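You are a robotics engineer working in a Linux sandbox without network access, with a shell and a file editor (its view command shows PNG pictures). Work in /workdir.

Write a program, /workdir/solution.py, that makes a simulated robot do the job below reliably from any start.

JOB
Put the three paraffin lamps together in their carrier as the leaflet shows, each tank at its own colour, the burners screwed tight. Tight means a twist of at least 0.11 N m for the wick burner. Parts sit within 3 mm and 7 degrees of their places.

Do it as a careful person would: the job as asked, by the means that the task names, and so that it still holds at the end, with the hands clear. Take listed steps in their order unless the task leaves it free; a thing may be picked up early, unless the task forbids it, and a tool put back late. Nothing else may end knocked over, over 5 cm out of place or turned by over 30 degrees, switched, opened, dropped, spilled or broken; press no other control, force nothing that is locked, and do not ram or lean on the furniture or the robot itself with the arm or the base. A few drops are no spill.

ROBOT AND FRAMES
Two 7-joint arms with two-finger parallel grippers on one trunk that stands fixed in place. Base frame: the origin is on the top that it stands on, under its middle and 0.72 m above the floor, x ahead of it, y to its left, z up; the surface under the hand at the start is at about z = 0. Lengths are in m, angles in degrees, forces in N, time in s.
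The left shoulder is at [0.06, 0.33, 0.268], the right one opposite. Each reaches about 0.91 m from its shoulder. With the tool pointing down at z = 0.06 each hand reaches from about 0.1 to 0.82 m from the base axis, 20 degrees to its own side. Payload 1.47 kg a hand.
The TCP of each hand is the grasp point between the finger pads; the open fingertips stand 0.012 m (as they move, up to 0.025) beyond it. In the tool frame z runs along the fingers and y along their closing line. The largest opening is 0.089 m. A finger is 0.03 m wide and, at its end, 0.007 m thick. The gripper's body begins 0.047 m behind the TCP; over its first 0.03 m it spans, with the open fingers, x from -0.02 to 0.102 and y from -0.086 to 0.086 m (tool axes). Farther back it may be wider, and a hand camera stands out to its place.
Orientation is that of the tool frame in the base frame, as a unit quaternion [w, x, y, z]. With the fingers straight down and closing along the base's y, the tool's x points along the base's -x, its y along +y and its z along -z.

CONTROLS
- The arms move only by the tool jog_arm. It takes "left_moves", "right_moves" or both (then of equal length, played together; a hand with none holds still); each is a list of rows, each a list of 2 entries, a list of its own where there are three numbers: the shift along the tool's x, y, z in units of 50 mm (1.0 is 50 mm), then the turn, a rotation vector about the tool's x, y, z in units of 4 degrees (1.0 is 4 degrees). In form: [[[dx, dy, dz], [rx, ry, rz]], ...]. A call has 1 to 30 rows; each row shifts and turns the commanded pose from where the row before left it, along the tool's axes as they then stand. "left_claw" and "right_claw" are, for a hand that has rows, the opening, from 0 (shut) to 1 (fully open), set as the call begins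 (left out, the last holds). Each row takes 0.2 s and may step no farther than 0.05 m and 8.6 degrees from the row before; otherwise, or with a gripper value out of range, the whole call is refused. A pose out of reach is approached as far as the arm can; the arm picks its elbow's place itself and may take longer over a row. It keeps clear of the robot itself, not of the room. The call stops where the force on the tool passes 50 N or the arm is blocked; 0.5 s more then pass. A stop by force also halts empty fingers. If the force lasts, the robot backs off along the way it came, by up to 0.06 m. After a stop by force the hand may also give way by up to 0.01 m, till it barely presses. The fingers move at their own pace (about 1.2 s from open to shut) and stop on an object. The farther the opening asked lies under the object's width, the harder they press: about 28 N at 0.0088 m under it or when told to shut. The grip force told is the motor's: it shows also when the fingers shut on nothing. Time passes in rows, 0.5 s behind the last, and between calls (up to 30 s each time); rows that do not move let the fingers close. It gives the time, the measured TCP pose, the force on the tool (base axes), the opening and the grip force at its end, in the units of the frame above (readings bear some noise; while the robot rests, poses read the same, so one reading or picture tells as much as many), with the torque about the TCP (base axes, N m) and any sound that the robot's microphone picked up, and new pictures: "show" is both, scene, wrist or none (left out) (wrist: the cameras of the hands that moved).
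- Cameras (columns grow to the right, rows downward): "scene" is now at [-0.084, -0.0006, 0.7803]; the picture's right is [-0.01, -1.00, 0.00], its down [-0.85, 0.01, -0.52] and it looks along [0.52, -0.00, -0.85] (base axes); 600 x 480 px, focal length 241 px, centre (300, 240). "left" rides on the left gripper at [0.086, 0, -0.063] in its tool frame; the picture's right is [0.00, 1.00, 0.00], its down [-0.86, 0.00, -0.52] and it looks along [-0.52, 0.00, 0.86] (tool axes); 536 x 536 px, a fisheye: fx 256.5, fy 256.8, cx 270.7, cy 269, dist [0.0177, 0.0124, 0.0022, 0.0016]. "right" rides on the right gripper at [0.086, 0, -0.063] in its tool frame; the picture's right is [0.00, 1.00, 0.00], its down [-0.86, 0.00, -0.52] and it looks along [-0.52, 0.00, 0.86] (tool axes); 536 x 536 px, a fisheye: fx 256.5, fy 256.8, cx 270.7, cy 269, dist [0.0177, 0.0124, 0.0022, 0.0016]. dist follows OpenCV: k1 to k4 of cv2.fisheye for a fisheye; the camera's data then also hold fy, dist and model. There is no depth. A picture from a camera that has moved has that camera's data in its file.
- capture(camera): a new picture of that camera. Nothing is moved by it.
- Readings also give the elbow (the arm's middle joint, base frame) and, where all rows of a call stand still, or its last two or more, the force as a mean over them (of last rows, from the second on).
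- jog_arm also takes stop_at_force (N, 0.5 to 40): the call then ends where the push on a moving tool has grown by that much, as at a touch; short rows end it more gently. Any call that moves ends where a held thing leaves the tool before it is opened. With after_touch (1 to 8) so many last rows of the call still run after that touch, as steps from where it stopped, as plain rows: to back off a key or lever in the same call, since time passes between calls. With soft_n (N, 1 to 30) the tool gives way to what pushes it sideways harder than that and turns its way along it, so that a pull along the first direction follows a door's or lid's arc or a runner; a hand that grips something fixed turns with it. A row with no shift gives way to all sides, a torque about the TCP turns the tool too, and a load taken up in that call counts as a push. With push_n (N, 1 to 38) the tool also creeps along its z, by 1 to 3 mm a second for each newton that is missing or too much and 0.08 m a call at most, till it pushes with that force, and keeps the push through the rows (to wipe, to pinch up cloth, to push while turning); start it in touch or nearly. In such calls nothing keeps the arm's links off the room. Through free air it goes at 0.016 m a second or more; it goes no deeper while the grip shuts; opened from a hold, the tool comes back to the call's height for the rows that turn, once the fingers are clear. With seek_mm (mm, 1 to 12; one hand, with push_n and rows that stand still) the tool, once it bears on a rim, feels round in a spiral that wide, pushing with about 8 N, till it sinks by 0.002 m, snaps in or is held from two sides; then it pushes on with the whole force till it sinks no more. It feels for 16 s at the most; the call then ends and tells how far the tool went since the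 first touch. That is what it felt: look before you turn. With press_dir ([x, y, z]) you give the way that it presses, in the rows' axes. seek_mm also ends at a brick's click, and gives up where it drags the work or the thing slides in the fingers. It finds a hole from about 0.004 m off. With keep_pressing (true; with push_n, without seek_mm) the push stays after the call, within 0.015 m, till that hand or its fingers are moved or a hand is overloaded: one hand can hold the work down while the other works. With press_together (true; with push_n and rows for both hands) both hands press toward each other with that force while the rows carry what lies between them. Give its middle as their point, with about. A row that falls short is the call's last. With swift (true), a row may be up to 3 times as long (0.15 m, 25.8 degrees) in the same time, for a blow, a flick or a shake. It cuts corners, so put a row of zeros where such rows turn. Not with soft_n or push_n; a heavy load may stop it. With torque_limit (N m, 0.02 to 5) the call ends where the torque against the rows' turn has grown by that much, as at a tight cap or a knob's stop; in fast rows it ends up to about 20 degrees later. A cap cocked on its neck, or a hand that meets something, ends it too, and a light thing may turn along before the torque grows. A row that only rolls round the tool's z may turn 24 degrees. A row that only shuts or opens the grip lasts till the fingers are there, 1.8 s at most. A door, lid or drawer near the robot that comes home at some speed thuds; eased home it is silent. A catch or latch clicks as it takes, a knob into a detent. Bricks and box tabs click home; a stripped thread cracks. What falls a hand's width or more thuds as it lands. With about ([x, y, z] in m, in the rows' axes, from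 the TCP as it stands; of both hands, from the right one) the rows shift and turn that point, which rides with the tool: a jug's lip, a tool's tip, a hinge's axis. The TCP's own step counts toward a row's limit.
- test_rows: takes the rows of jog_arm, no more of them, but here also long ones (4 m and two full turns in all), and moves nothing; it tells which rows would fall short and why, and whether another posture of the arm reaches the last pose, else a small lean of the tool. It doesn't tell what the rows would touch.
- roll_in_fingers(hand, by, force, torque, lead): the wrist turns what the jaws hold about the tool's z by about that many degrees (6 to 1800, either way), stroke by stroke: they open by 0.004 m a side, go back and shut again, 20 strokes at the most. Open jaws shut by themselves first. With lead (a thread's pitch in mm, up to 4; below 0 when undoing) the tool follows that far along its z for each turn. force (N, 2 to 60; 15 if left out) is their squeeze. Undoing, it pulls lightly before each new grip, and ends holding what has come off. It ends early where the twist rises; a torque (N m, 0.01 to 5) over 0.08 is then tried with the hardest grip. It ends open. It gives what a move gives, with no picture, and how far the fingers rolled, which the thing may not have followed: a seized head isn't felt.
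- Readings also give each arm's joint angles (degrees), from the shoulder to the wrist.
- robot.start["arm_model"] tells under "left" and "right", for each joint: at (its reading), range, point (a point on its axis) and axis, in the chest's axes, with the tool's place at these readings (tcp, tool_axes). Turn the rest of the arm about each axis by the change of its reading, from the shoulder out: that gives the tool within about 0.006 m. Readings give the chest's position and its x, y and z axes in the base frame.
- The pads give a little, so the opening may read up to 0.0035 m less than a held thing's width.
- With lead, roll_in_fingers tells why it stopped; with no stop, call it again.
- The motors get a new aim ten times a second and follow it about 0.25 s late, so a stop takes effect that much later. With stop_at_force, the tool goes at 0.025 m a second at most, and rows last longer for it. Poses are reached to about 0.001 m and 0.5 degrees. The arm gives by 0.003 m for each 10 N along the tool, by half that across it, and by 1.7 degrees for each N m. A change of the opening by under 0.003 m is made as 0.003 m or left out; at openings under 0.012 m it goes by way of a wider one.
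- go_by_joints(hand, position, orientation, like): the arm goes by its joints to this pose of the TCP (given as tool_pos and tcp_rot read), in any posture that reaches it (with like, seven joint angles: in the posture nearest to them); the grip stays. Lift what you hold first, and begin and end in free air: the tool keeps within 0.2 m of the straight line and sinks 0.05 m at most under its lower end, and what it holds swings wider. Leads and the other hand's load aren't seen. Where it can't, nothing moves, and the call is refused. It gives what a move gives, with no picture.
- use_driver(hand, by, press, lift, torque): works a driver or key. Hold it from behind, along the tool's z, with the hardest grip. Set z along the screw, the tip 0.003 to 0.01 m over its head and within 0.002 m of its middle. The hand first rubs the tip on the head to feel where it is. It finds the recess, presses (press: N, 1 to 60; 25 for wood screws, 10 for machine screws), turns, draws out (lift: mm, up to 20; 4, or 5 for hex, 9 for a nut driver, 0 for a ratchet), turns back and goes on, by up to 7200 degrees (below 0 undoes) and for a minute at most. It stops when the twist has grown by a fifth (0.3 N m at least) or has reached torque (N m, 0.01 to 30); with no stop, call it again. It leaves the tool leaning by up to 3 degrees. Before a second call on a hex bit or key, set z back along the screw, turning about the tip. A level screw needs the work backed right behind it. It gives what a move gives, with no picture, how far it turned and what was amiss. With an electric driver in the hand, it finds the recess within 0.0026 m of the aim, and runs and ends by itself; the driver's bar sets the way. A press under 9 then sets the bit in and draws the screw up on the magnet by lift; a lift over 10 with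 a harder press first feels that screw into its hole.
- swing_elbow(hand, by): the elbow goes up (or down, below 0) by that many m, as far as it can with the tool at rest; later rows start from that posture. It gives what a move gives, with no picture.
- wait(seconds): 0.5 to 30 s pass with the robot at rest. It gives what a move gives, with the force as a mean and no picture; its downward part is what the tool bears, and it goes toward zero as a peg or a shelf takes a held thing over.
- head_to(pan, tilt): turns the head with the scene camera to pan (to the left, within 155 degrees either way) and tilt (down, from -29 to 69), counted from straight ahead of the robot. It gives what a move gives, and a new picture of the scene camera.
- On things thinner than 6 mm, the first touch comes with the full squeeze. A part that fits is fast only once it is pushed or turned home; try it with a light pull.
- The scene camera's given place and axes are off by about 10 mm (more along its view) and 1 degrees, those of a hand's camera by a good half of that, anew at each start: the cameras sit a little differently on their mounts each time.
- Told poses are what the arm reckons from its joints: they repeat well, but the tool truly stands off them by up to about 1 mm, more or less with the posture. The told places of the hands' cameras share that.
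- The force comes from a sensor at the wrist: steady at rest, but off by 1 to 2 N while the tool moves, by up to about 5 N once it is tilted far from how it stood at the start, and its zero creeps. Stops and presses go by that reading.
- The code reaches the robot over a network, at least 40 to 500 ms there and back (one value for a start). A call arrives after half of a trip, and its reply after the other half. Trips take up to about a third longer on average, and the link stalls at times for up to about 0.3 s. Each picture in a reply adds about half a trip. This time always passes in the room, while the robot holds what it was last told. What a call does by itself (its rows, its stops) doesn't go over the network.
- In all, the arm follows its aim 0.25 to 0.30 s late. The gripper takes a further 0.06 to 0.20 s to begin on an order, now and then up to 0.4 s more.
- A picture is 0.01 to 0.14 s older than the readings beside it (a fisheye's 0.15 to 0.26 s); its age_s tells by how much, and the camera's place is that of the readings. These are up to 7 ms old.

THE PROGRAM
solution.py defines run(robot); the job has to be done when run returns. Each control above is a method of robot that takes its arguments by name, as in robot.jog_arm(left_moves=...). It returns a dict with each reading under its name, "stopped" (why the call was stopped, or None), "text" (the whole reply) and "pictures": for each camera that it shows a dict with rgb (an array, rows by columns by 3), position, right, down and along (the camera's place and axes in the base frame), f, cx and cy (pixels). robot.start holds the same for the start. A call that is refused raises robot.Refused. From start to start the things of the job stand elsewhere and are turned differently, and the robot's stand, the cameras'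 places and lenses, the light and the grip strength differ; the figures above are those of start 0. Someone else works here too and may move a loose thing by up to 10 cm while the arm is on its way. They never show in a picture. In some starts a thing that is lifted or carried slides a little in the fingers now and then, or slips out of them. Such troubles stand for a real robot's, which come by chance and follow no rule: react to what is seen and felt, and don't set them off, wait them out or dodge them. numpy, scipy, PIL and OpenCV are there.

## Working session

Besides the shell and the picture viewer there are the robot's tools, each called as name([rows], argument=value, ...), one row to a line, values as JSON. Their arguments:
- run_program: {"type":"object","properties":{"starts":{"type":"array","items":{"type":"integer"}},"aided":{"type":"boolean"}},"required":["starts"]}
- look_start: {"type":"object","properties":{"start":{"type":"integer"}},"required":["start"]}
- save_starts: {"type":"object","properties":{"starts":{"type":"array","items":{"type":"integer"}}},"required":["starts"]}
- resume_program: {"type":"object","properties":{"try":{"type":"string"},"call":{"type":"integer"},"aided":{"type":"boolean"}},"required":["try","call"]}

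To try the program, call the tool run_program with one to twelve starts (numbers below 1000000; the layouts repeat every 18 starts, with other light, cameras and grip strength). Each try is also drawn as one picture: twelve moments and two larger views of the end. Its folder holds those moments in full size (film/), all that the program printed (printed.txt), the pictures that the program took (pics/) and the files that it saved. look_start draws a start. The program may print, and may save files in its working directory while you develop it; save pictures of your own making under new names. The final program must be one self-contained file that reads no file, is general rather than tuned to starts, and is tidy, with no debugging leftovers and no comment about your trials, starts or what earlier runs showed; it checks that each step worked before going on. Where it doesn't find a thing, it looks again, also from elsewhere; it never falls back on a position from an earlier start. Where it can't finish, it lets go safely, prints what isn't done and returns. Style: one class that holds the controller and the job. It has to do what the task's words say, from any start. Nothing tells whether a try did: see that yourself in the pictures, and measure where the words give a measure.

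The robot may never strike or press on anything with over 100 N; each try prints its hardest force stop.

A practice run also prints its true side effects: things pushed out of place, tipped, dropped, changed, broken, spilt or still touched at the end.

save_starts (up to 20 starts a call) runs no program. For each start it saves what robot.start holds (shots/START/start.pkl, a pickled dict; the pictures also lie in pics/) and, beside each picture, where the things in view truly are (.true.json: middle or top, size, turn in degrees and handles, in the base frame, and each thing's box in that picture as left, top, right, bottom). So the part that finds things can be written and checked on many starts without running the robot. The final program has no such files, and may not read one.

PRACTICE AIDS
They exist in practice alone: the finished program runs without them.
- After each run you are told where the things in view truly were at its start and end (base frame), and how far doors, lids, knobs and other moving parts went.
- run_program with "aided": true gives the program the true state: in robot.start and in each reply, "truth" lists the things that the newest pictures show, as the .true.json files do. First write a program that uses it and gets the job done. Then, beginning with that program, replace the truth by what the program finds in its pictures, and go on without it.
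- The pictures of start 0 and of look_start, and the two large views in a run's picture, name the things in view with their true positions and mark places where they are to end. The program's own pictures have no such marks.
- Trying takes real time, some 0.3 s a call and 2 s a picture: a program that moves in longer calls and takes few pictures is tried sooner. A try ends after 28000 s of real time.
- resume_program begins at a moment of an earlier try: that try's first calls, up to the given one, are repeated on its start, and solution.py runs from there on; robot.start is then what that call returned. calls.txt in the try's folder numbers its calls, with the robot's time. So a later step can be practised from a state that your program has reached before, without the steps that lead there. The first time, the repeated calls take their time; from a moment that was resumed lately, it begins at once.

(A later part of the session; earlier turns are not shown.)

```bash
cd /workdir; cat src/a_head.py src/b_shapes.py
```

```text
"""Assemble three paraffin lamps in their carrier with two arms and their wrist cameras.

Poses are 4 x 4 matrices in the base frame, lengths are in metres and angles in radians unless
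a name says otherwise. A part's frame has its origin in the middle of its foot and z along its axis.
"""
import contextlib
import functools
import itertools
import math
from types import SimpleNamespace as Record

import cv2
import numpy as np
from scipy import ndimage
from scipy.sparse.csgraph import dijkstra
from scipy.spatial import ConvexHull, cKDTree
from scipy.spatial.transform import Rotation

HANDS = ("left", "right")
OTHER = {"left": "right", "right": "left"}
FULL_OPENING = 0.089
PARKED = np.radians([90, -8, -88, 68, 0, 110])
UP = np.array([0.0, 0.0, 1.0])
DOWNWARD = np.diag([-1.0, 1.0, -1.0, 1.0])
CAMERA_MOUNT = np.array([[0, -0.8556, -0.5176, 0.0864], [1, 0, 0, 0], [0, -0.5176, 0.8556, -0.0632], [0, 0, 0, 1]])


def shift(x=0.0, y=0.0, z=0.0):
    pose = np.eye(4)
    pose[:3, 3] = x, y, z
    return pose


def turn(axis, degrees):
    pose = np.eye(4)
    pose[:3, :3] = Rotation.from_euler(axis, degrees, degrees=True).as_matrix()
    return pose


def nudge(step):
    """The pose made of a shift and a rotation vector."""
    pose = shift(*step[:3])
    pose[:3, :3] = Rotation.from_rotvec(step[3:6]).as_matrix()
    return pose


def invert(pose):
    return np.linalg.inv(pose)


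def apply(pose, points):
    return np.asarray(points) @ pose[:3, :3].T + pose[:3, 3]


def unit(vectors):
    return vectors / np.maximum(np.linalg.norm(vectors, axis=-1, keepdims=True), 1e-12)


def angle(a, b):
    """Degrees between two directions."""
    return np.degrees(np.arccos(np.clip(np.sum(unit(a) * unit(b), -1), -1, 1)))


def heading(vector):
    return math.degrees(math.atan2(vector[1], vector[0]))


def blend(start, end, share):
    """The pose part way along the straight line and the shortest turn between two poses."""
    pose = start @ nudge(np.r_[0, 0, 0, share * Rotation.from_matrix(start[:3, :3].T @ end[:3, :3]).as_rotvec()])
    pose[:3, 3] += share * (end[:3, 3] - start[:3, 3])
    return pose


def box(x, y, z, colour=None, bevel=0.0):
    """A box between the given limits."""
    low, high = np.array([x, y, z], float).T
    half = (high - low) / 2
    corners = [signs * (half - bevel * cut) for signs in itertools.product((-1, 1), repeat=3) for cut in 1 - np.eye(3)]
    return Record(pose=shift(*(low + high) / 2), half=half, round=False, colour=colour, corners=np.array(corners))


def rod(profile, colour=None):
    """A body turned about the z axis from pairs of radius and height."""
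    radii, heights = np.array(profile, float).T
    middle, around = (heights[0] + heights[-1]) / 2, np.linspace(0, 2 * np.pi, 28, endpoint=False)
    corners = [(1.004 * r * math.cos(a), 1.004 * r * math.sin(a), z - middle) for r, z in profile for a in around]
    return Record(pose=shift(z=middle), half=np.array([radii.max(), radii.max(), heights[-1] - middle]), round=True,
                  colour=colour, corners=np.array(corners))


def tube(radius, z0, z1, colour=None):
    return rod([(radius, z0), (radius, z1)], colour)


def placed(pose, solids):
    return [Record(**{**vars(solid), "pose": pose @ solid.pose}) for solid in solids]


def distance(points, solids, limit=0.1):
    """Signed distance from points to the nearest solid, not told beyond the limit."""
    flat = np.ascontiguousarray(points.reshape(-1, 3).T, np.float32)
    best = np.full(flat.shape[1], float(limit))
    poses, halves = np.array([solid.pose for solid in solids]), np.array([solid.half for solid in solids])
    middles, reaches = poses[:, :3, 3], np.einsum("nab,nb->na", np.abs(poses[:, :3, :3]), halves) + limit
    for i in np.flatnonzero(np.all((middles - reaches < flat.max(1)) & (middles + reaches > flat.min(1)), 1)):
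        offsets = flat - np.float32(middles[i, :, None])
        near = np.flatnonzero(np.all(np.abs(offsets) < np.float32(reaches[i, :, None]), 0))
        local = np.abs(poses[i, :3, :3].T @ offsets[:, near])
        if solids[i].round:
            local[0], local[1] = np.hypot(local[0], local[1]), -1.0
        local -= halves[i, :, None]
        best[near] = np.minimum(best[near], np.linalg.norm(np.maximum(local, 0), axis=0) + np.minimum(local.max(0), 0))
    return best.reshape(points.shape[:-1])


def fingertip(opening):
    """How far the fingertips stand beyond the TCP at this opening."""
    return math.sqrt(0.055 ** 2 - (0.035465 - (FULL_OPENING - opening) / 2) ** 2) - 0.030


def gripper_balls(opening):
    """Rows of x, y, z and radius that fill the gripper, in the tool frame."""
    tip, half, wide = fingertip(opening), opening / 2, 0.0563 + 0.356 * opening
    side = [(x, half + 0.0035, tip - z, 0.0035)
            for x in (-0.0125, -0.006, 0, 0.006, 0.0125) for z in (0.0035, 0.011, 0.019, 0.027, 0.035)]
    side += [(x, half + 0.0065, tip - z, 0.006) for x in (-0.004, 0.004) for z in (0.015, 0.025, 0.035)]
    side += [(0, y, z, 0.015) for y, z in np.linspace((half + 0.007, tip - 0.052), (wide - 0.014, -0.058), 3)]
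    side += [(0.006, 0.028, z, 0.031) for z in (-0.076, -0.1, -0.125)]
    side += [(-0.032, 0.015, -0.1, 0.028), (0, 0.045, -0.16, 0.016)]
    middle = [(0.006, 0, -0.076, 0.029), (0, 0, -0.15, 0.047), (0.093, 0, -0.072, 0.022), (0.093, 0, -0.085, 0.022),
              (0.068, 0, -0.1, 0.012), (0.048, 0, -0.113, 0.012)]
    side = np.array(side)
    return np.vstack([side, side * [1, -1, 1, 1], middle])


PAINTS = ("red", "green", "blue")
COLOURS = (*PAINTS, "brass", "copper", "black", "white", "board", "glass", "rim", None)
POCKETS = {"red": 0.096, "green": 0.0, "blue": -0.096}
SLOTS = (-0.088, 0.0, 0.088)
BITES = ((0.008, 0), (0.002, 0), (0.004, 0.007), (0.004, -0.007))
SHAPES = {
    **{paint + " tank": [
        box((-0.0267, 0.0267), (-0.0267, 0.0267), (0, 0.04), paint, 0.0023), tube(0.012, 0.04, 0.046, "brass"),
        tube(0.0075, 0.046, 0.0461, "black"), box((0.027, 0.0374), (-0.0098, 0.0098), (0.02, 0.04), "brass"),
        box((0.0292, 0.0348), (-0.0052, 0.0052), (0.04, 0.0401), "black")] for paint in PAINTS},
    "burner": [tube(0.0027, 0, 0.0203, "white"), tube(0.0065, 0.0203, 0.027, "brass"), tube(0.0119, 0.027, 0.035, "brass"),
               tube(0.0211, 0.035, 0.0464, "brass"), tube(0.004, 0.0464, 0.057, "brass"), tube(0.0031, 0.057, 0.06, "black")],
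    "dome": [rod([(0.0131, 0), (0.0131, 0.0194), (0.0088, 0.0251)], "copper"), tube(0.0056, 0.0251, 0.0252, "black")],
    "reflector": [box((-0.0008, 0.0008), (-0.0049, 0.0049), (0, 0.042), "brass"),
                  *placed(shift(z=0.0665) @ turn("y", 90), [tube(0.0261, -0.0015, 0.0015), tube(0.0264, 0, 0.0001, "rim")])],
    "chimney": [rod([(0.0182, 0), (0.0187, 0.011)], "glass"),
                rod([(0.0187, 0.011), (0.022, 0.025), (0.0228, 0.035), (0.0223, 0.041), (0.02, 0.051), (0.0156, 0.066)], "glass"),
                rod([(0.0156, 0.066), (0.0148, 0.096)], "glass"), tube(0.0136, 0.096, 0.0961, "rim")],
    "carrier": [box((-0.05, 0.05), (-0.15, 0.15), (0, 0.0283)),
                *[box((-0.03, 0.03), (y - 0.004, y + 0.004), (0.028, 0.052)) for y in (-0.141, 0.141)],
                *[box((-0.0484, -0.0372), (y - 0.029, y + 0.029), (0.0283, 0.0285), paint) for paint, y in POCKETS.items()]],
    "leaflet": [box((0, 0.195), (-0.21, 0.21), (0, 0.001), "white"),
                *placed(turn("y", 29), [box((0, 0.002), (-0.21, 0.21), (0, 0.305), "white"),
                                        box((0.002, 0.06), (-0.2, 0.2), (0.04, 0.26))])],
    "rack": [box((-0.128, 0.128), (-0.051, 0.153), (0, 0.008), "board"), box((-0.12, 0.12), (-0.02, 0.02), (0, 0.038)),
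             *[solid for x in SLOTS for solid in placed(shift(x), [tube(0.007, 0.038, 0.0381, "black")])]],
    "rail": [box((-0.127, 0.127), (-0.029, 0.173), (0, 0.008), "board"), box((-0.121, 0.121), (-0.016, 0.016), (0, 0.025))],
    "room": [box((-2, 2), (-2, 2), (-1, 0)), box((-2, 2), (-1, -0.62), (0, 0.25)), box((-2, 2), (-1, -0.595), (0.222, 0.25)),
             box((-2, 2), (-1, -0.635), (0, 0.6)), box((-2, 2), (-1, -0.665), (0, 2)),
             box((-2, -0.39), (-1, -0.46), (0, 2)), box((0.48, 2), (-1, -0.46), (0, 2))],
    "stand": [tube(0.055, 0, 0.1), box((-0.12, 0.088), (-0.04, 0.04), (0.08, 0.125)),
              box((-0.25, -0.04), (-0.08, 0.08), (0.68, 0.9)),
              *placed(shift(0.005, 0, 0.11) @ turn("y", -13), [tube(0.03, 0, 0.7)]),
              *[solid for y in (-0.33, 0.33) for solid in placed(shift(0.06, y), [
                  tube(0.066, 0, 0.012), tube(0.048, 0, 0.15), box((-0.11, 0), (-0.03, 0.03), (0, 0.06))])]],
}
# The colour and blob size by which a part is spotted, the height of its middle, the tilts at which it can come to rest,
# and the likeness that is enough to believe in it.
LOOKS = {
    **{paint + " tank": Record(colour=paint, size=0.022, middle=0.022, tilts=(0, 90, 160), enough=0.5) for paint in PAINTS},
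    "burner": Record(colour="brass", size=0.013, middle=0.04, tilts=(0, 62, 148), enough=0.32),
    "dome": Record(colour="copper", size=0.009, middle=0.012, tilts=(0, 90, 180), enough=0.5),
    "chimney": Record(colour="glass", size=0.012, middle=0.04, tilts=(0, 98), enough=0.42),
    "reflector": Record(colour="white", size=0.018, middle=0.0665, tilts=(90,), enough=0.3),
}
# The steps in the leaflet's order. A part's seat is given on the carrier or on its tank. It enters that by so much,
# and is pushed with so many newtons till the slack or less is left.
STEPS = {
    "tank": Record(spins=2, seat=shift(-0.0045, 0, 0.014), entry=0.0145, push=12, slack=0.005),
    "burner": Record(spins=18, seat=shift(z=0.019), entry=0.027, push=5, slack=0.012),
    "dome": Record(spins=18, seat=shift(z=0.057), entry=0.022, push=4, slack=0.004),
    "reflector": Record(spins=2, seat=shift(0.032, 0, 0.022), entry=0.018, push=5, slack=0.009),
    "chimney": Record(spins=18, seat=shift(z=0.057), entry=0.025, push=4, slack=0.004),
}


def hold(width, middle, frame=DOWNWARD, pitches=(20, 140), bites=BITES, cost=0.0, press=0.0):
    """A way to hold a part across a width, with the tool in a frame at the middle of that width.

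    The tool may pitch by so much for a seat and for a stopover. A bite tells how deep the middle lies between the fingers
    and how far to their side. The hand comes lower by the press, so that the fingers slide on the table.
    """
    return Record(width=width, middle=middle, frame=frame, pitches=pitches, bites=bites, cost=cost, press=press)


HOLDS = {
    "tank": (hold(0.0541, (0, 0, 0.029)), hold(0.0641, (0.005, 0, 0.029), turn("z", 90) @ DOWNWARD, cost=2)),
    "burner": (hold(0.0422, (0, 0, 0.042), pitches=(70, 140)),
               hold(0.0114, (0, 0, 0.0407), DOWNWARD @ turn("x", 90) @ shift(z=-0.0211), (-1, 10), BITES[:1], cost=10)),
    "dome": (hold(0.0269, (0, 0, 0.0185)),),
    "reflector": (hold(0.003, (0, 0, 0.068), turn("z", 90) @ DOWNWARD, (50, -1)),
                  hold(0.0522, (0, 0, 0.0665), DOWNWARD, (70, 90), ((-0.001, 0.0125), (-0.001, -0.0125)), 8, 0.002)),
    "chimney": (hold(0.0296, (0, 0, 0.083)),),
}
HOVER = 0.06
SPARE = 0.01
TIGHTENING = 0.16
THREAD_DEGREES = 600
CELL = 0.004
FLOOR_PLAN = np.stack(np.meshgrid(np.arange(-0.16, 0.8, CELL), np.arange(-0.84, 0.84, CELL), indexing="ij"), -1)


@functools.cache
def mesh(kind):
    """Face planes of a shape's convex pieces, and points along their edges with the two faces that meet there."""
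    planes, starts, rows = [], [], []
    for solid in SHAPES[kind]:
        hull = ConvexHull(apply(solid.pose, solid.corners))
        faces, index = np.unique(hull.equations.round(7), axis=0, return_inverse=True)
        starts.append(len(planes))
        planes.extend(faces)
        spacing = max(0.002, solid.half.max() / 20)
        for face, (triangle, neighbours) in enumerate(zip(hull.simplices, hull.neighbors)):
            for k, neighbour in enumerate(neighbours):
                if solid.colour and index[face] < index[neighbour]:
                    a, b = hull.points[np.delete(triangle, k)]
                    count = max(round(np.linalg.norm(b - a) / spacing), int(solid.round))
                    rows += [(*(a + (b - a) * (i + 0.5) / count), *(b - a), *solid.pose[:3, 3], starts[-1] + index[face],
                              starts[-1] + index[neighbour], COLOURS.index(solid.colour)) for i in range(count)]
    rows, tips = np.reshape(rows, (-1, 12)), np.vstack([apply(s.pose, s.corners) for s in SHAPES[kind]])
    return Record(planes=np.array(planes), starts=starts, colours=np.array([COLOURS.index(s.colour) for s in SHAPES[kind]]),
                  points=rows[:, :3], along=rows[:, 3:6], middles=rows[:, 6:9], faces=rows[:, 9:11].astype(int),
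                  colour=rows[:, 11].astype(int), corners=tips, radius=np.linalg.norm(tips, axis=1).max())


def depths(kind, eye, rays):
    """How far rays from the eye run before they enter each piece of a shape, all in the shape's frame."""
    shape = mesh(kind)
    toward = rays @ shape.planes[:, :3].T + 1e-12
    reach = -(shape.planes[:, :3] @ eye + shape.planes[:, 3]) / toward
    enter = np.maximum.reduceat(np.where(toward < 0, reach, 0), shape.starts, 1)
    leave = np.minimum.reduceat(np.where(toward > 0, reach, np.inf), shape.starts, 1)
    return np.where(enter < leave, enter, np.inf)


def outline(kind, eye):
    """Points of a shape's colour borders as seen from the eye, with their outward directions and colours."""
    shape = mesh(kind)
    facing = (shape.planes[:, :3] @ eye + shape.planes[:, 3] > 0)[shape.faces]
    on = facing[:, 0] != facing[:, 1]
    points, colours = shape.points[on], shape.colour[on]
    outward = unit(np.cross(points - eye, shape.along[on]))
    outward *= np.sign(np.sum(outward * (points - shape.middles[on]), 1, keepdims=True))
    beside = depths(kind, eye, unit(points + 0.0004 * outward - eye))
    nearest = beside.min(1)
    merged = np.isfinite(nearest) & (shape.colours[beside.argmin(1)] == colours)
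    keep = ~merged & (nearest > np.linalg.norm(points - eye, axis=1) - 0.001)
    untinted = np.where(colours == COLOURS.index("glass"), 0.0027, 0)[:, None]
    return (points - untinted * outward)[keep], outward[keep], colours[keep]


def project(view, points):
    """Pixels at which a fisheye view shows these points."""
    local = (np.asarray(points) - view.pose[:3, 3]) @ view.pose[:3, :3]
    radius = np.hypot(local[..., 0], local[..., 1])
    off_axis = np.minimum(np.arctan2(radius, local[..., 2]), 1.6)
    bent = off_axis * np.polyval(view.lens, off_axis ** 2)
    return local[..., :2] * (bent / np.maximum(radius, 1e-12))[..., None] * view.focal + view.centre


def sample(image, pixels):
    """Interpolated values of an image at a two-dimensional array of pixels."""
    return cv2.remap(image, pixels.astype(np.float32), None, cv2.INTER_LINEAR) / np.float32(255)


def ramp(values, low, high):
    return np.clip((values - low) / (high - low), 0, 1)


def ridges(image, width):
    """How far an image stands out in lines and spots narrower than so many pixels."""
    return cv2.morphologyEx(image, cv2.MORPH_TOPHAT, np.ones((width, width), np.uint8))


def colour_maps(rgb):
    """How much each pixel looks like each of the COLOURS."""
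    soft = cv2.GaussianBlur(rgb.astype(np.float32), (0, 0), 0.7)
    red, green, blue = np.log(soft + 8).transpose(2, 0, 1)
    u, v, light = red - green, green - blue, soft.max(2)
    cool, hue = -u - 0.5 * v, cv2.GaussianBlur(ramp(0.5 * v - u, -0.2, 0.2), (0, 0), 1)
    maps = {
        "red": ramp(u - 1.4 * np.maximum(v, 0), 0.2, 0.6),
        "green": ramp(np.minimum(-u, 3 * v), 0, 0.35),
        "blue": ramp(-v - 0.3 * u, -0.04, 0.3),
        "brass": np.maximum(ramp(v - 0.3 * np.maximum(u - 0.3, 0), 0.34, 0.7),
                            ramp(v - u, 0.13, 0.3) * ramp(u, -0.08, 0) * ramp(light, 130, 190)),
        "copper": ramp(np.minimum(np.minimum(u - 0.1, 1.6 * v), u - 0.5 * v + 0.15), 0.2, 0.5),
        "black": ramp(light, 100, 30),
        "white": ramp(cool, -0.2, -0.05) * ramp(light, 40, 80),
        "board": 1 - hue,
        "glass": hue,
        "rim": ramp(ridges(cool, 9), 0.02, 0.3) * ramp(light, 30, 60),
    }
    return np.array([255 * maps[colour] for colour in COLOURS[:-1]], np.uint8)


def find_borders(view, points, outward, colours, reach):
    """Look across each outline point, as far as the reach, for the border of its colour.

    Gives the outward offsets in pixels, how clear each border is, and the metres that a pixel spans there.
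    """
    pixel = np.linalg.norm(points - view.pose[:3, 3], axis=1) / view.focal[0]
    span = int(2 * max(reach / pixel.mean(), 1.5))
    steps = np.arange(-span - 8, span + 9) / 2
    at = project(view, points)
    across = at[:, None] + steps[:, None] * (project(view, points + outward * pixel[:, None]) - at)[:, None]
    height, width = view.rgb.shape[:2]
    level = sample(view.maps.reshape(-1, width), np.clip(across, 0, height - 1) + np.outer(colours, [0, height])[:, None])
    rgb = sample(view.rgb, across)
    sharp = np.linalg.norm(rgb[:, 6:-10] - rgb[:, 10:-6], axis=2)
    drop = np.maximum(level[:, 4:-12], level[:, 6:-10]) - np.minimum(level[:, 10:-6], level[:, 12:-4])
    clear = ramp(drop, 0, np.where(colours == COLOURS.index("board"), 0.12, 0.6)[:, None])
    response = clear * sharp / (sharp + 0.5)
    faint, line = colours == COLOURS.index("glass"), colours == COLOURS.index("rim")
    response[faint] = np.maximum(level[faint, :-16] - level[faint, 16:], 0)
    response[line] = level[line, 8:-8]
    clear[faint], clear[line] = ramp(response[faint], 0, 0.12), ramp(response[line], 0, 0.25)
    steps, rows = steps[8:-8], np.arange(len(points))
    peak = (response * (1 - 2 * (steps / span) ** 2)).argmax(1)
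    weights = np.maximum(response - 0.5 * response[rows, peak, None], 0) * (np.abs(steps - steps[peak, None]) < 2.1)
    return weights @ steps / (weights.sum(1) + 1e-9), clear[rows, peak], pixel


def peaks(score, count, apart):
    """The highest cells of a score over the floor plan, as rows of x and y."""
    tops = np.argwhere((score == ndimage.maximum_filter(score, int(2 * apart / CELL) + 1)) & (score > 0))
    return FLOOR_PLAN[tuple(tops[np.argsort(-score[tuple(tops.T)])[:count]].T)]


def patch_mean(plan, x, y, yaw):
    """For each cell of a plan, its mean over a rectangle that is given in a frame turned by the yaw."""
    size = int(1.5 * np.abs([x, y]).max() / CELL)
    cells = np.stack(np.meshgrid(*[np.arange(-size, size + 1) * CELL] * 2, indexing="ij"), -1) @ turn("z", yaw)[:2, :2]
    inside = np.all((cells >= [x[0], y[0]]) & (cells <= [x[1], y[1]]), 2)
    return cv2.filter2D(plan, -1, inside / inside.sum(), borderType=cv2.BORDER_CONSTANT)


def resting_poses(kind, spot, ground):
    """Ways in which a part may stand or lie with its middle over a spot."""
    look, square = LOOKS[kind], kind.endswith("tank")
    for lean in look.tilts:
        for yaw in range(0, 360, 30 if square or lean % 180 else 360):
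            for spin in (90, 180, 270) if square and lean else (0,):
                pose = shift(*spot) @ turn("z", yaw) @ turn("y", lean) @ turn("z", spin) @ shift(z=-look.middle)
                yield shift(z=ground - apply(pose, mesh(kind).corners)[:, 2].min()) @ pose


def middle(part):
    return apply(part.pose, UP * LOOKS[part.kind].middle)


def corners(thing):
    return apply(thing.pose, mesh(thing.kind).corners)


def family(kind):
    return kind.split()[-1]


def tilt(pose):
    return angle(pose[:3, 2], UP)


def level(pose):
    """The upright pose with the same origin and heading."""
    return shift(*pose[:3, 3]) @ turn("z", heading(pose[:3, 0]))


def spins(kind):
    """Turns about its axis under which a part fits its seat alike."""
    count = 1 if family(kind) == "tank" else STEPS[kind].spins
    return [turn("z", 360 * i / count) for i in range(count)]


def is_at(part, pose, reach=0.003, degrees=7.0):
    offset = invert(pose) @ part.pose
    facing = {"tank": offset[0, 0], "reflector": abs(offset[0, 0])}.get(family(part.kind), 1)
    return np.linalg.norm(offset[:3, 3]) < reach and min(offset[2, 2], facing) > math.cos(math.radians(degrees))


def grips(kind, way, pitch, bite):
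    """Tool poses, in a part's frame, that hold it in this way."""
    count, (depth, aside) = STEPS[family(kind)].spins, bite
    return [shift(*way.middle) @ turn("z", 360 * i / count) @ way.frame @ turn("y", pitch)
            @ shift(aside, 0, depth - fingertip(way.width)) for i in range(count)]


class Stuck(Exception):
    """The job can't go on."""
```

```bash
cd /workdir; cat src/d_vision.py
```

```text
    # Seeing

    def make_view(self, hand, picture):
        """A wrist picture with its camera, its colour maps and how far it sees past the robot itself."""
        told = shift(*picture["position"])
        told[:3, :3] = Rotation.from_matrix(np.array([picture["right"], picture["down"], picture["along"]]).T).as_matrix()
        rgb = np.ascontiguousarray(picture["rgb"], np.uint8)
        view = Record(hand=hand, told=told, pose=told @ self.correction[hand], tool=told @ invert(CAMERA_MOUNT),
                      lens=np.r_[picture["dist"][::-1], 1], focal=np.array([picture["f"], picture["fy"]]),
                      centre=np.array([picture["cx"], picture["cy"]]), rgb=rgb, maps=colour_maps(rgb),
                      robot=np.vstack([self.robot_balls(h, self.joints(h)) for h in HANDS]))
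        self.shade(view)
        return view

    @staticmethod
    def shade(view):
        rows, columns = view.rgb.shape[:2]
        view.coverage = None
        view.range = np.zeros((rows, columns), np.float32)
        cv2.circle(view.range, (columns // 2, rows // 2), int(0.53 * columns), 9.0, -1)
        view.range[:5] = view.range[-5:] = view.range[:, :5] = view.range[:, -5:] = 0
        offsets, radii = view.robot[:, :3] - view.pose[:3, 3], view.robot[:, 3]
        lengths = np.linalg.norm(offsets, axis=1)
        across = unit(np.cross(offsets, view.pose[:3, 0]))
        around = np.linspace(0, 2 * np.pi, 16, endpoint=False)[:, None, None]
        rims = offsets + 1.2 * radii[:, None] * (np.cos(around) * across + np.sin(around) * np.cross(unit(offsets), across))
        pixels = project(view, rims + view.pose[:3, 3]).round().astype(np.int32)
        shown = (lengths > 1.5 * radii) & (angle(offsets, view.pose[:3, 2]) < 85)
        for i in sorted(np.flatnonzero(shown), key=lambda i: -lengths[i]):
            cv2.fillConvexPoly(view.range, pixels[:, i].copy(), float(lengths[i]))

    def is_visible(self, view, points, without=()):
        """Which points a view shows, past the robot and the other things."""
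        eye = view.pose[:3, 3]
        lengths, rays = np.linalg.norm(points - eye, axis=1), unit(points - eye)
        column, row = np.clip(project(view, points).round().astype(int), 0, len(view.range) - 1).T
        visible = lengths < view.range[row, column]
        for thing in self.things:
            if thing.kind != "room" and not any(thing is other for other in without):
                away = thing.pose[:3, 3] - eye
                near = np.flatnonzero(visible & (away @ away - (rays @ away) ** 2 < mesh(thing.kind).radius ** 2))
                if len(near):
                    hits = depths(thing.kind, -away @ thing.pose[:3, :3], rays[near] @ thing.pose[:3, :3])
                    visible[near] = hits.min(1) > lengths[near] - 0.002
        return visible

    def borders(self, thing, pose, views, reach):
        """For each view, the visible outline of a thing at this pose and the borders found near it."""
        for view in views:
            points, outward, colours = outline(thing.kind, apply(invert(pose), view.pose[:3, 3]))
            points, outward = apply(pose, points), outward @ pose[:3, :3].T
            seen = self.is_visible(view, points, [thing]) if len(points) else []
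            if np.sum(seen) > 5:
                points, outward, colours = points[seen], outward[seen], colours[seen]
                yield view, points, outward, colours, *find_borders(view, points, outward, colours, reach)

    def likeness(self, thing, pose, views, missed=20.0, granted=0.0):
        """The share of a thing's visible outline that the views bear out, with so many points missed or granted before."""
        found, total = granted, missed + granted
        for *_, colours, offsets, clear, _ in self.borders(thing, pose, views, 0.002):
            faint = colours == COLOURS.index("glass")
            found += np.sum(clear * np.exp(-(offsets / np.where(faint, 4, 1.3)) ** 2) * np.where(faint, 0.5, 1))
            total += np.sum(np.where(faint, 0.5, 1))
        return found / total

    def fit(self, thing, pose, views, spread, reaches, pivot=None, calibrate=None):
        """Refine a pose until the thing's outline lies on the borders in the views.

        The spread tells how far the pose may be off, in millimetres along and degrees about the axes of the pivot.
        With a hand to calibrate, the place of its camera is refined along with it. The last unknown is a common
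        swelling of the outline, so that blur isn't taken for nearness.
        """
        if pivot is None:
            pivot = shift(*apply(pose, UP * LOOKS[thing.kind].middle) if thing.kind in LOOKS else pose[:3, 3])
        prior = np.r_[np.multiply(spread, np.repeat([0.001, np.pi / 180], 3)), np.repeat([0.008, 0.012], 3), 0.5] ** -2.0
        first, moved = invert(pivot) @ pose, np.zeros(13)
        for reach in reaches:
            rows = []
            for view, points, outward, colours, offsets, clear, pixel in self.borders(thing, pose, views, reach / 1000):
                slopes = [np.c_[outward @ frame[:3, :3], np.cross(points - frame[:3, 3], outward) @ frame[:3, :3]]
                          for frame in (shift(*(pivot[:3, :3] @ moved[:3])) @ pivot, view.pose)]
                noise = pixel * np.where(colours == COLOURS.index("glass"), 5, 1)
                rows.append(np.c_[slopes[0], slopes[1] * -float(view.hand == calibrate), pixel, offsets * pixel, clear, noise])
            if not rows:
                break
            rows = np.vstack(rows)
            slopes, (misses, clear, noise), step = rows[:, :13], rows[:, 13:].T, np.zeros(13)
            for tolerance in (0.5, 0.3, 0.15):
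                outlier = (misses - slopes @ step) / (tolerance * reach / 1000 + 0.4 * noise)
                weighted = slopes.T * clear / (3 * noise * (1 + outlier ** 2)) ** 2
                step = np.linalg.solve(weighted @ slopes + np.diag(prior), weighted @ misses - prior * moved)
            moved[:12] += step[:12]
            pose = pivot @ nudge(moved) @ first
            if calibrate:
                self.correction[calibrate] = self.correction[calibrate] @ nudge(step[6:])
                for view in views:
                    view.pose = view.told @ self.correction[view.hand]
        return pose

    def best_fit(self, thing, poses, views, spread, reach=10):
        """The likeness and the refined pose of the best of several guesses."""
        for keep, reaches in ((5, (reach, 0.7 * reach)), (2, (5, 4, 3)), (1, (2, 1.5, 1))):
            poses = [self.fit(thing, pose, views, spread, reaches) for pose in poses]
            poses = sorted(poses, key=lambda pose: -self.likeness(thing, pose, views, 150 * len(views)))[:keep]
        return self.likeness(thing, poses[0], views), poses[0]

    def views_of(self, point, views, count=3):
        """The nearest views that show a point."""
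        def remoteness(view):
            probes = np.asarray(point) + 0.02 * np.array([[1, 0, 0], [0, 1, 0], [-1, 0, 0], [0, -1, 0]])
            fixed = [thing for thing in self.things if thing.kind not in ("leaflet", "stand")]
            return np.linalg.norm(point - view.pose[:3, 3]) + 0.3 * np.sum(~self.is_visible(view, probes, fixed))
        ranked = sorted(((remoteness(view), i) for i, view in enumerate(views)))
        return [views[i] for far, i in ranked[:count] if far < 0.9]

    def from_above(self, views, colour, height):
        """How much of a colour the views see at one height over each cell of the floor plan, and how well they see it."""
        points = np.dstack([FLOOR_PLAN, np.full(FLOOR_PLAN.shape[:2], height)])
        total, weights = np.zeros((2, *points.shape[:2]), np.float32)
        for view in views:
            if view.coverage is None:
                eye, coarse = view.pose[:3, 3], (points * [1, 1, 0] + 0.03 * UP)[1::3, 1::3]
                small = [thing for thing in self.things if thing.kind not in ("leaflet", "stand")]
                seen = self.is_visible(view, coarse.reshape(-1, 3), small).reshape(coarse.shape[:2])
                seen &= self.on_table(eye + (coarse - eye) * eye[2] / (eye[2] - 0.03))
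                view.coverage = seen * (1 + (np.linalg.norm(coarse - eye, axis=2) / 0.35) ** 2) ** -3
            weight = cv2.resize(view.coverage, points.shape[1::-1])
            total += weight * sample(view.maps[COLOURS.index(colour)], project(view, points))
            weights += weight
        return total / (weights + 1e-6), ramp(weights, 0.003, 0.02)

    def on_table(self, points):
        if self.room.pose is None:
            return np.ones(points.shape[:-1], bool)
        return np.all(np.abs(apply(invert(self.room.pose), points)[..., :2] - [0.05, 0]) < [0.395, 0.595], -1)

    def find_carrier(self, views):
        """The carrier's pose from its three coloured strips, or None."""
        found = []
        for view in views:
            plans = [np.multiply(*self.from_above([view], paint, 0.0285)) for paint in PAINTS]
            scores = np.array([sum(np.minimum(patch_mean(plan, (-0.052, -0.034), (y - 0.029, y + 0.029), yaw), 0.5)
                                   - patch_mean(plan, (-0.07, -0.016), (y - 0.04, y + 0.04), yaw)
                                   for plan, y in zip(plans, POCKETS.values())) for yaw in range(-40, 41, 8)])
            yaw, *cell = np.unravel_index(scores.argmax(), scores.shape)
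            guess = shift(*FLOOR_PLAN[tuple(cell)]) @ turn("z", 8 * yaw - 40)
            likeness, pose = self.best_fit(self.carrier, [guess], [view], [10, 10, 0.3, 0.1, 0.1, 5])
            if likeness > 0.25 and scores.max() > 0.35:
                found.append((np.linalg.norm(pose[:3, 3] - view.pose[:3, 3]) - likeness, pose))
        return min(found, key=lambda pair: pair[0])[1] if found else None

    def find_board(self, kind, views):
        """The rack or the rail, by the reddish hue of the board that it stands on. It is looked for on its side."""
        hue, seen = self.from_above(views, "board", 0.008)
        local = apply(invert(self.room.pose), np.dstack([FLOOR_PLAN, 0 * hue]))
        plan = seen * np.clip(hue - np.median(hue[seen > 0.5]) - 0.05, -0.06, 0.06)
        plan *= local[..., 1] * (1 if kind == "rack" else -1) > 0.15
        board, yaws = SHAPES[kind][0], heading(self.room.pose[:3, 0]) + np.arange(-30, 31, 3)
        scores = np.array([patch_mean(plan, *(board.pose[:2, 3, None] + np.outer(board.half[:2], [-1, 1])), yaw) for yaw in yaws])
        yaw, *cell = np.unravel_index(scores.argmax(), scores.shape)
        thing = Record(kind=kind, pose=shift(*FLOOR_PLAN[tuple(cell)]) @ turn("z", yaws[yaw]))
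        close = self.views_of(apply(thing.pose, [0, 0.05, 0.04]), views, 5)
        thing.likeness, thing.pose = self.best_fit(thing, [thing.pose], close, [10, 10, 0.1, 0.1, 0.1, 5], 15)
        return thing

    def ground(self, spot):
        """The height of the table, board or carrier under a spot."""
        eye = np.r_[spot[:2], 1.0]
        return max(1 - depths(t.kind, apply(invert(t.pose), eye), -t.pose[2:3, :3]).min()
                   for t in self.things if t.kind in ("room", "carrier", "rack", "rail"))

    def identify(self, part, poses, views):
        """Give a part the likeliest of some poses, squared up where it stands upright or lies flat."""
        part.likeness, pose = self.best_fit(part, poses, views, [8, 8, 4, 8, 8, 15])
        is_round, reaches = len(spins(part.kind)) > 2, (3, 2, 1.5, 1)
        if part.kind == "reflector" and abs(pose[2, 0]) > 0.993:
            spot = apply(pose, UP * LOOKS[part.kind].middle)
            pose = max(resting_poses(part.kind, spot[:2], self.ground(spot)), key=lambda flat: flat[:3, 2] @ pose[:3, 2])
            pose = self.fit(part, pose, views, [3, 3, 0.01, 0.01, 0.01, 20], (12, 8, 5, *reaches))
        elif tilt(pose) < 4:
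            pose = shift(*pose[:3, 3]) if is_round else level(pose)
            pose = self.fit(part, pose, views, [3, 3, 2, 0.01, 0.01, 0.01 if is_round else 3], reaches)
        elif is_round:
            pose = pose @ turn("z", heading(pose[2, :2]))
        part.pose = pose
        return part

    def identify_in_slot(self, part, views):
        """Measure a reflector in the rail. It can tip a little there, and the rail may have been shifted."""
        foot = level(part.pose)
        kept = self.fit(part, foot, views, [1, 1, 0.1, 0.1, 1.5, 1], (4, 3, 2, 1.5, 1), foot)
        shifted = self.fit(part, foot, views, [6, 6, 0.1, 0.1, 1.5, 3], (16, 12, 9, 6, 4, 3, 2, 1.5, 1), foot)
        fits = [(self.likeness(part, pose, views), pose) for pose in (kept, shifted)]
        part.likeness, part.pose = fits[int(fits[0][0] < 0.72 * fits[1][0])]
        return part

    def is_tipped(self, seat, view):
        """Whether the bright edge of a seated reflector, seen from straight above, lies off to the front or the back."""
        shine = 255 * cv2.GaussianBlur(ramp(ridges(view.rgb.min(2).astype(np.float32), 13), 25, 120), (0, 0), 1.3)
        around = np.radians(np.arange(-60, 61, 4))
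        edge, leans = 0.0261 * np.c_[0 * around, np.sin(around), np.cos(around)] + 0.0665 * UP, np.arange(-6, 7)
        bright = sample(shine, project(view, [apply(seat @ turn("y", lean), edge) for lean in leans])).mean(1)
        return bright[np.abs(leans) > 2].max() > 2 * bright[np.abs(leans) < 2].max() + 0.04

    def blobs(self, kind, views, count):
        """Points where the views show a patch of about the size and colour of a part."""
        look, spots = LOOKS[kind], []
        for height in {"burner": (0.022, 0.055), "reflector": (0.004,)}.get(kind, (0.7 * look.middle + 0.005,)):
            plan, seen = self.from_above(views, look.colour, height)
            if kind in ("chimney", "reflector"):
                tinted = [s for t in self.things if t.kind in ("carrier", "leaflet") for s in placed(t.pose, SHAPES[t.kind])]
                seen *= distance(np.dstack([FLOOR_PLAN, 0 * plan + 0.01]), tinted) > 0.012
                for other in self.things:
                    if family(other.kind) in ("tank", "burner"):
                        seen *= np.linalg.norm(FLOOR_PLAN - middle(other)[:2], axis=2) > 0.018 + 1.7 * LOOKS[other.kind].size
            near, wide = [ndimage.gaussian_filter(plan * seen, size) / (ndimage.gaussian_filter(seen, size) + 1e-6)
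                          for size in (look.size / CELL, 2.5 * look.size / CELL)]
            spots += [np.r_[spot, height] for spot in peaks(seen * (near - wide - 0.01), count, 0.02)]
        return spots

    def find_parts(self, kind, views, count):
        """Parts of a kind that the views show and that aren't known yet, the likeliest first."""
        found, others = [], [thing for thing in self.things if thing.kind in LOOKS]
        for spot in self.blobs(kind, views, count):
            close = self.views_of(spot, views)
            if close and all(np.linalg.norm(middle(other)[:2] - spot[:2]) > 0.015 for other in others):
                grounds = [0.011 if spot[2] > 0.05 else 0.004] + [ground for ground in [self.ground(spot)] if ground > 0.02]
                poses = [pose for ground in grounds for pose in resting_poses(kind, spot[:2], ground)
                         if kind != "burner" or (tilt(pose) < 4) == (ground == 0.011)]
                found.append(self.identify(Record(kind=kind, tries=0), poses, close))
                if kind == "chimney" and tilt(found[-1].pose) > 45:
                    found[-1].likeness -= 0.25
        if kind == "reflector":
            found += [self.identify_in_slot(part, self.views_of(middle(part), views)) for part in self.slotted_reflectors()]
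        found.sort(key=lambda part: -part.likeness)
        return [part for i, part in enumerate(found) if part.likeness > LOOKS[kind].enough
                and all(np.linalg.norm(middle(part) - middle(other)) > 0.025 for other in found[:i] + others)]

    def slotted_reflectors(self):
        return [Record(kind="reflector", pose=self.rail.pose @ shift(x, 0, 0.008), tries=0) for x in SLOTS]
```

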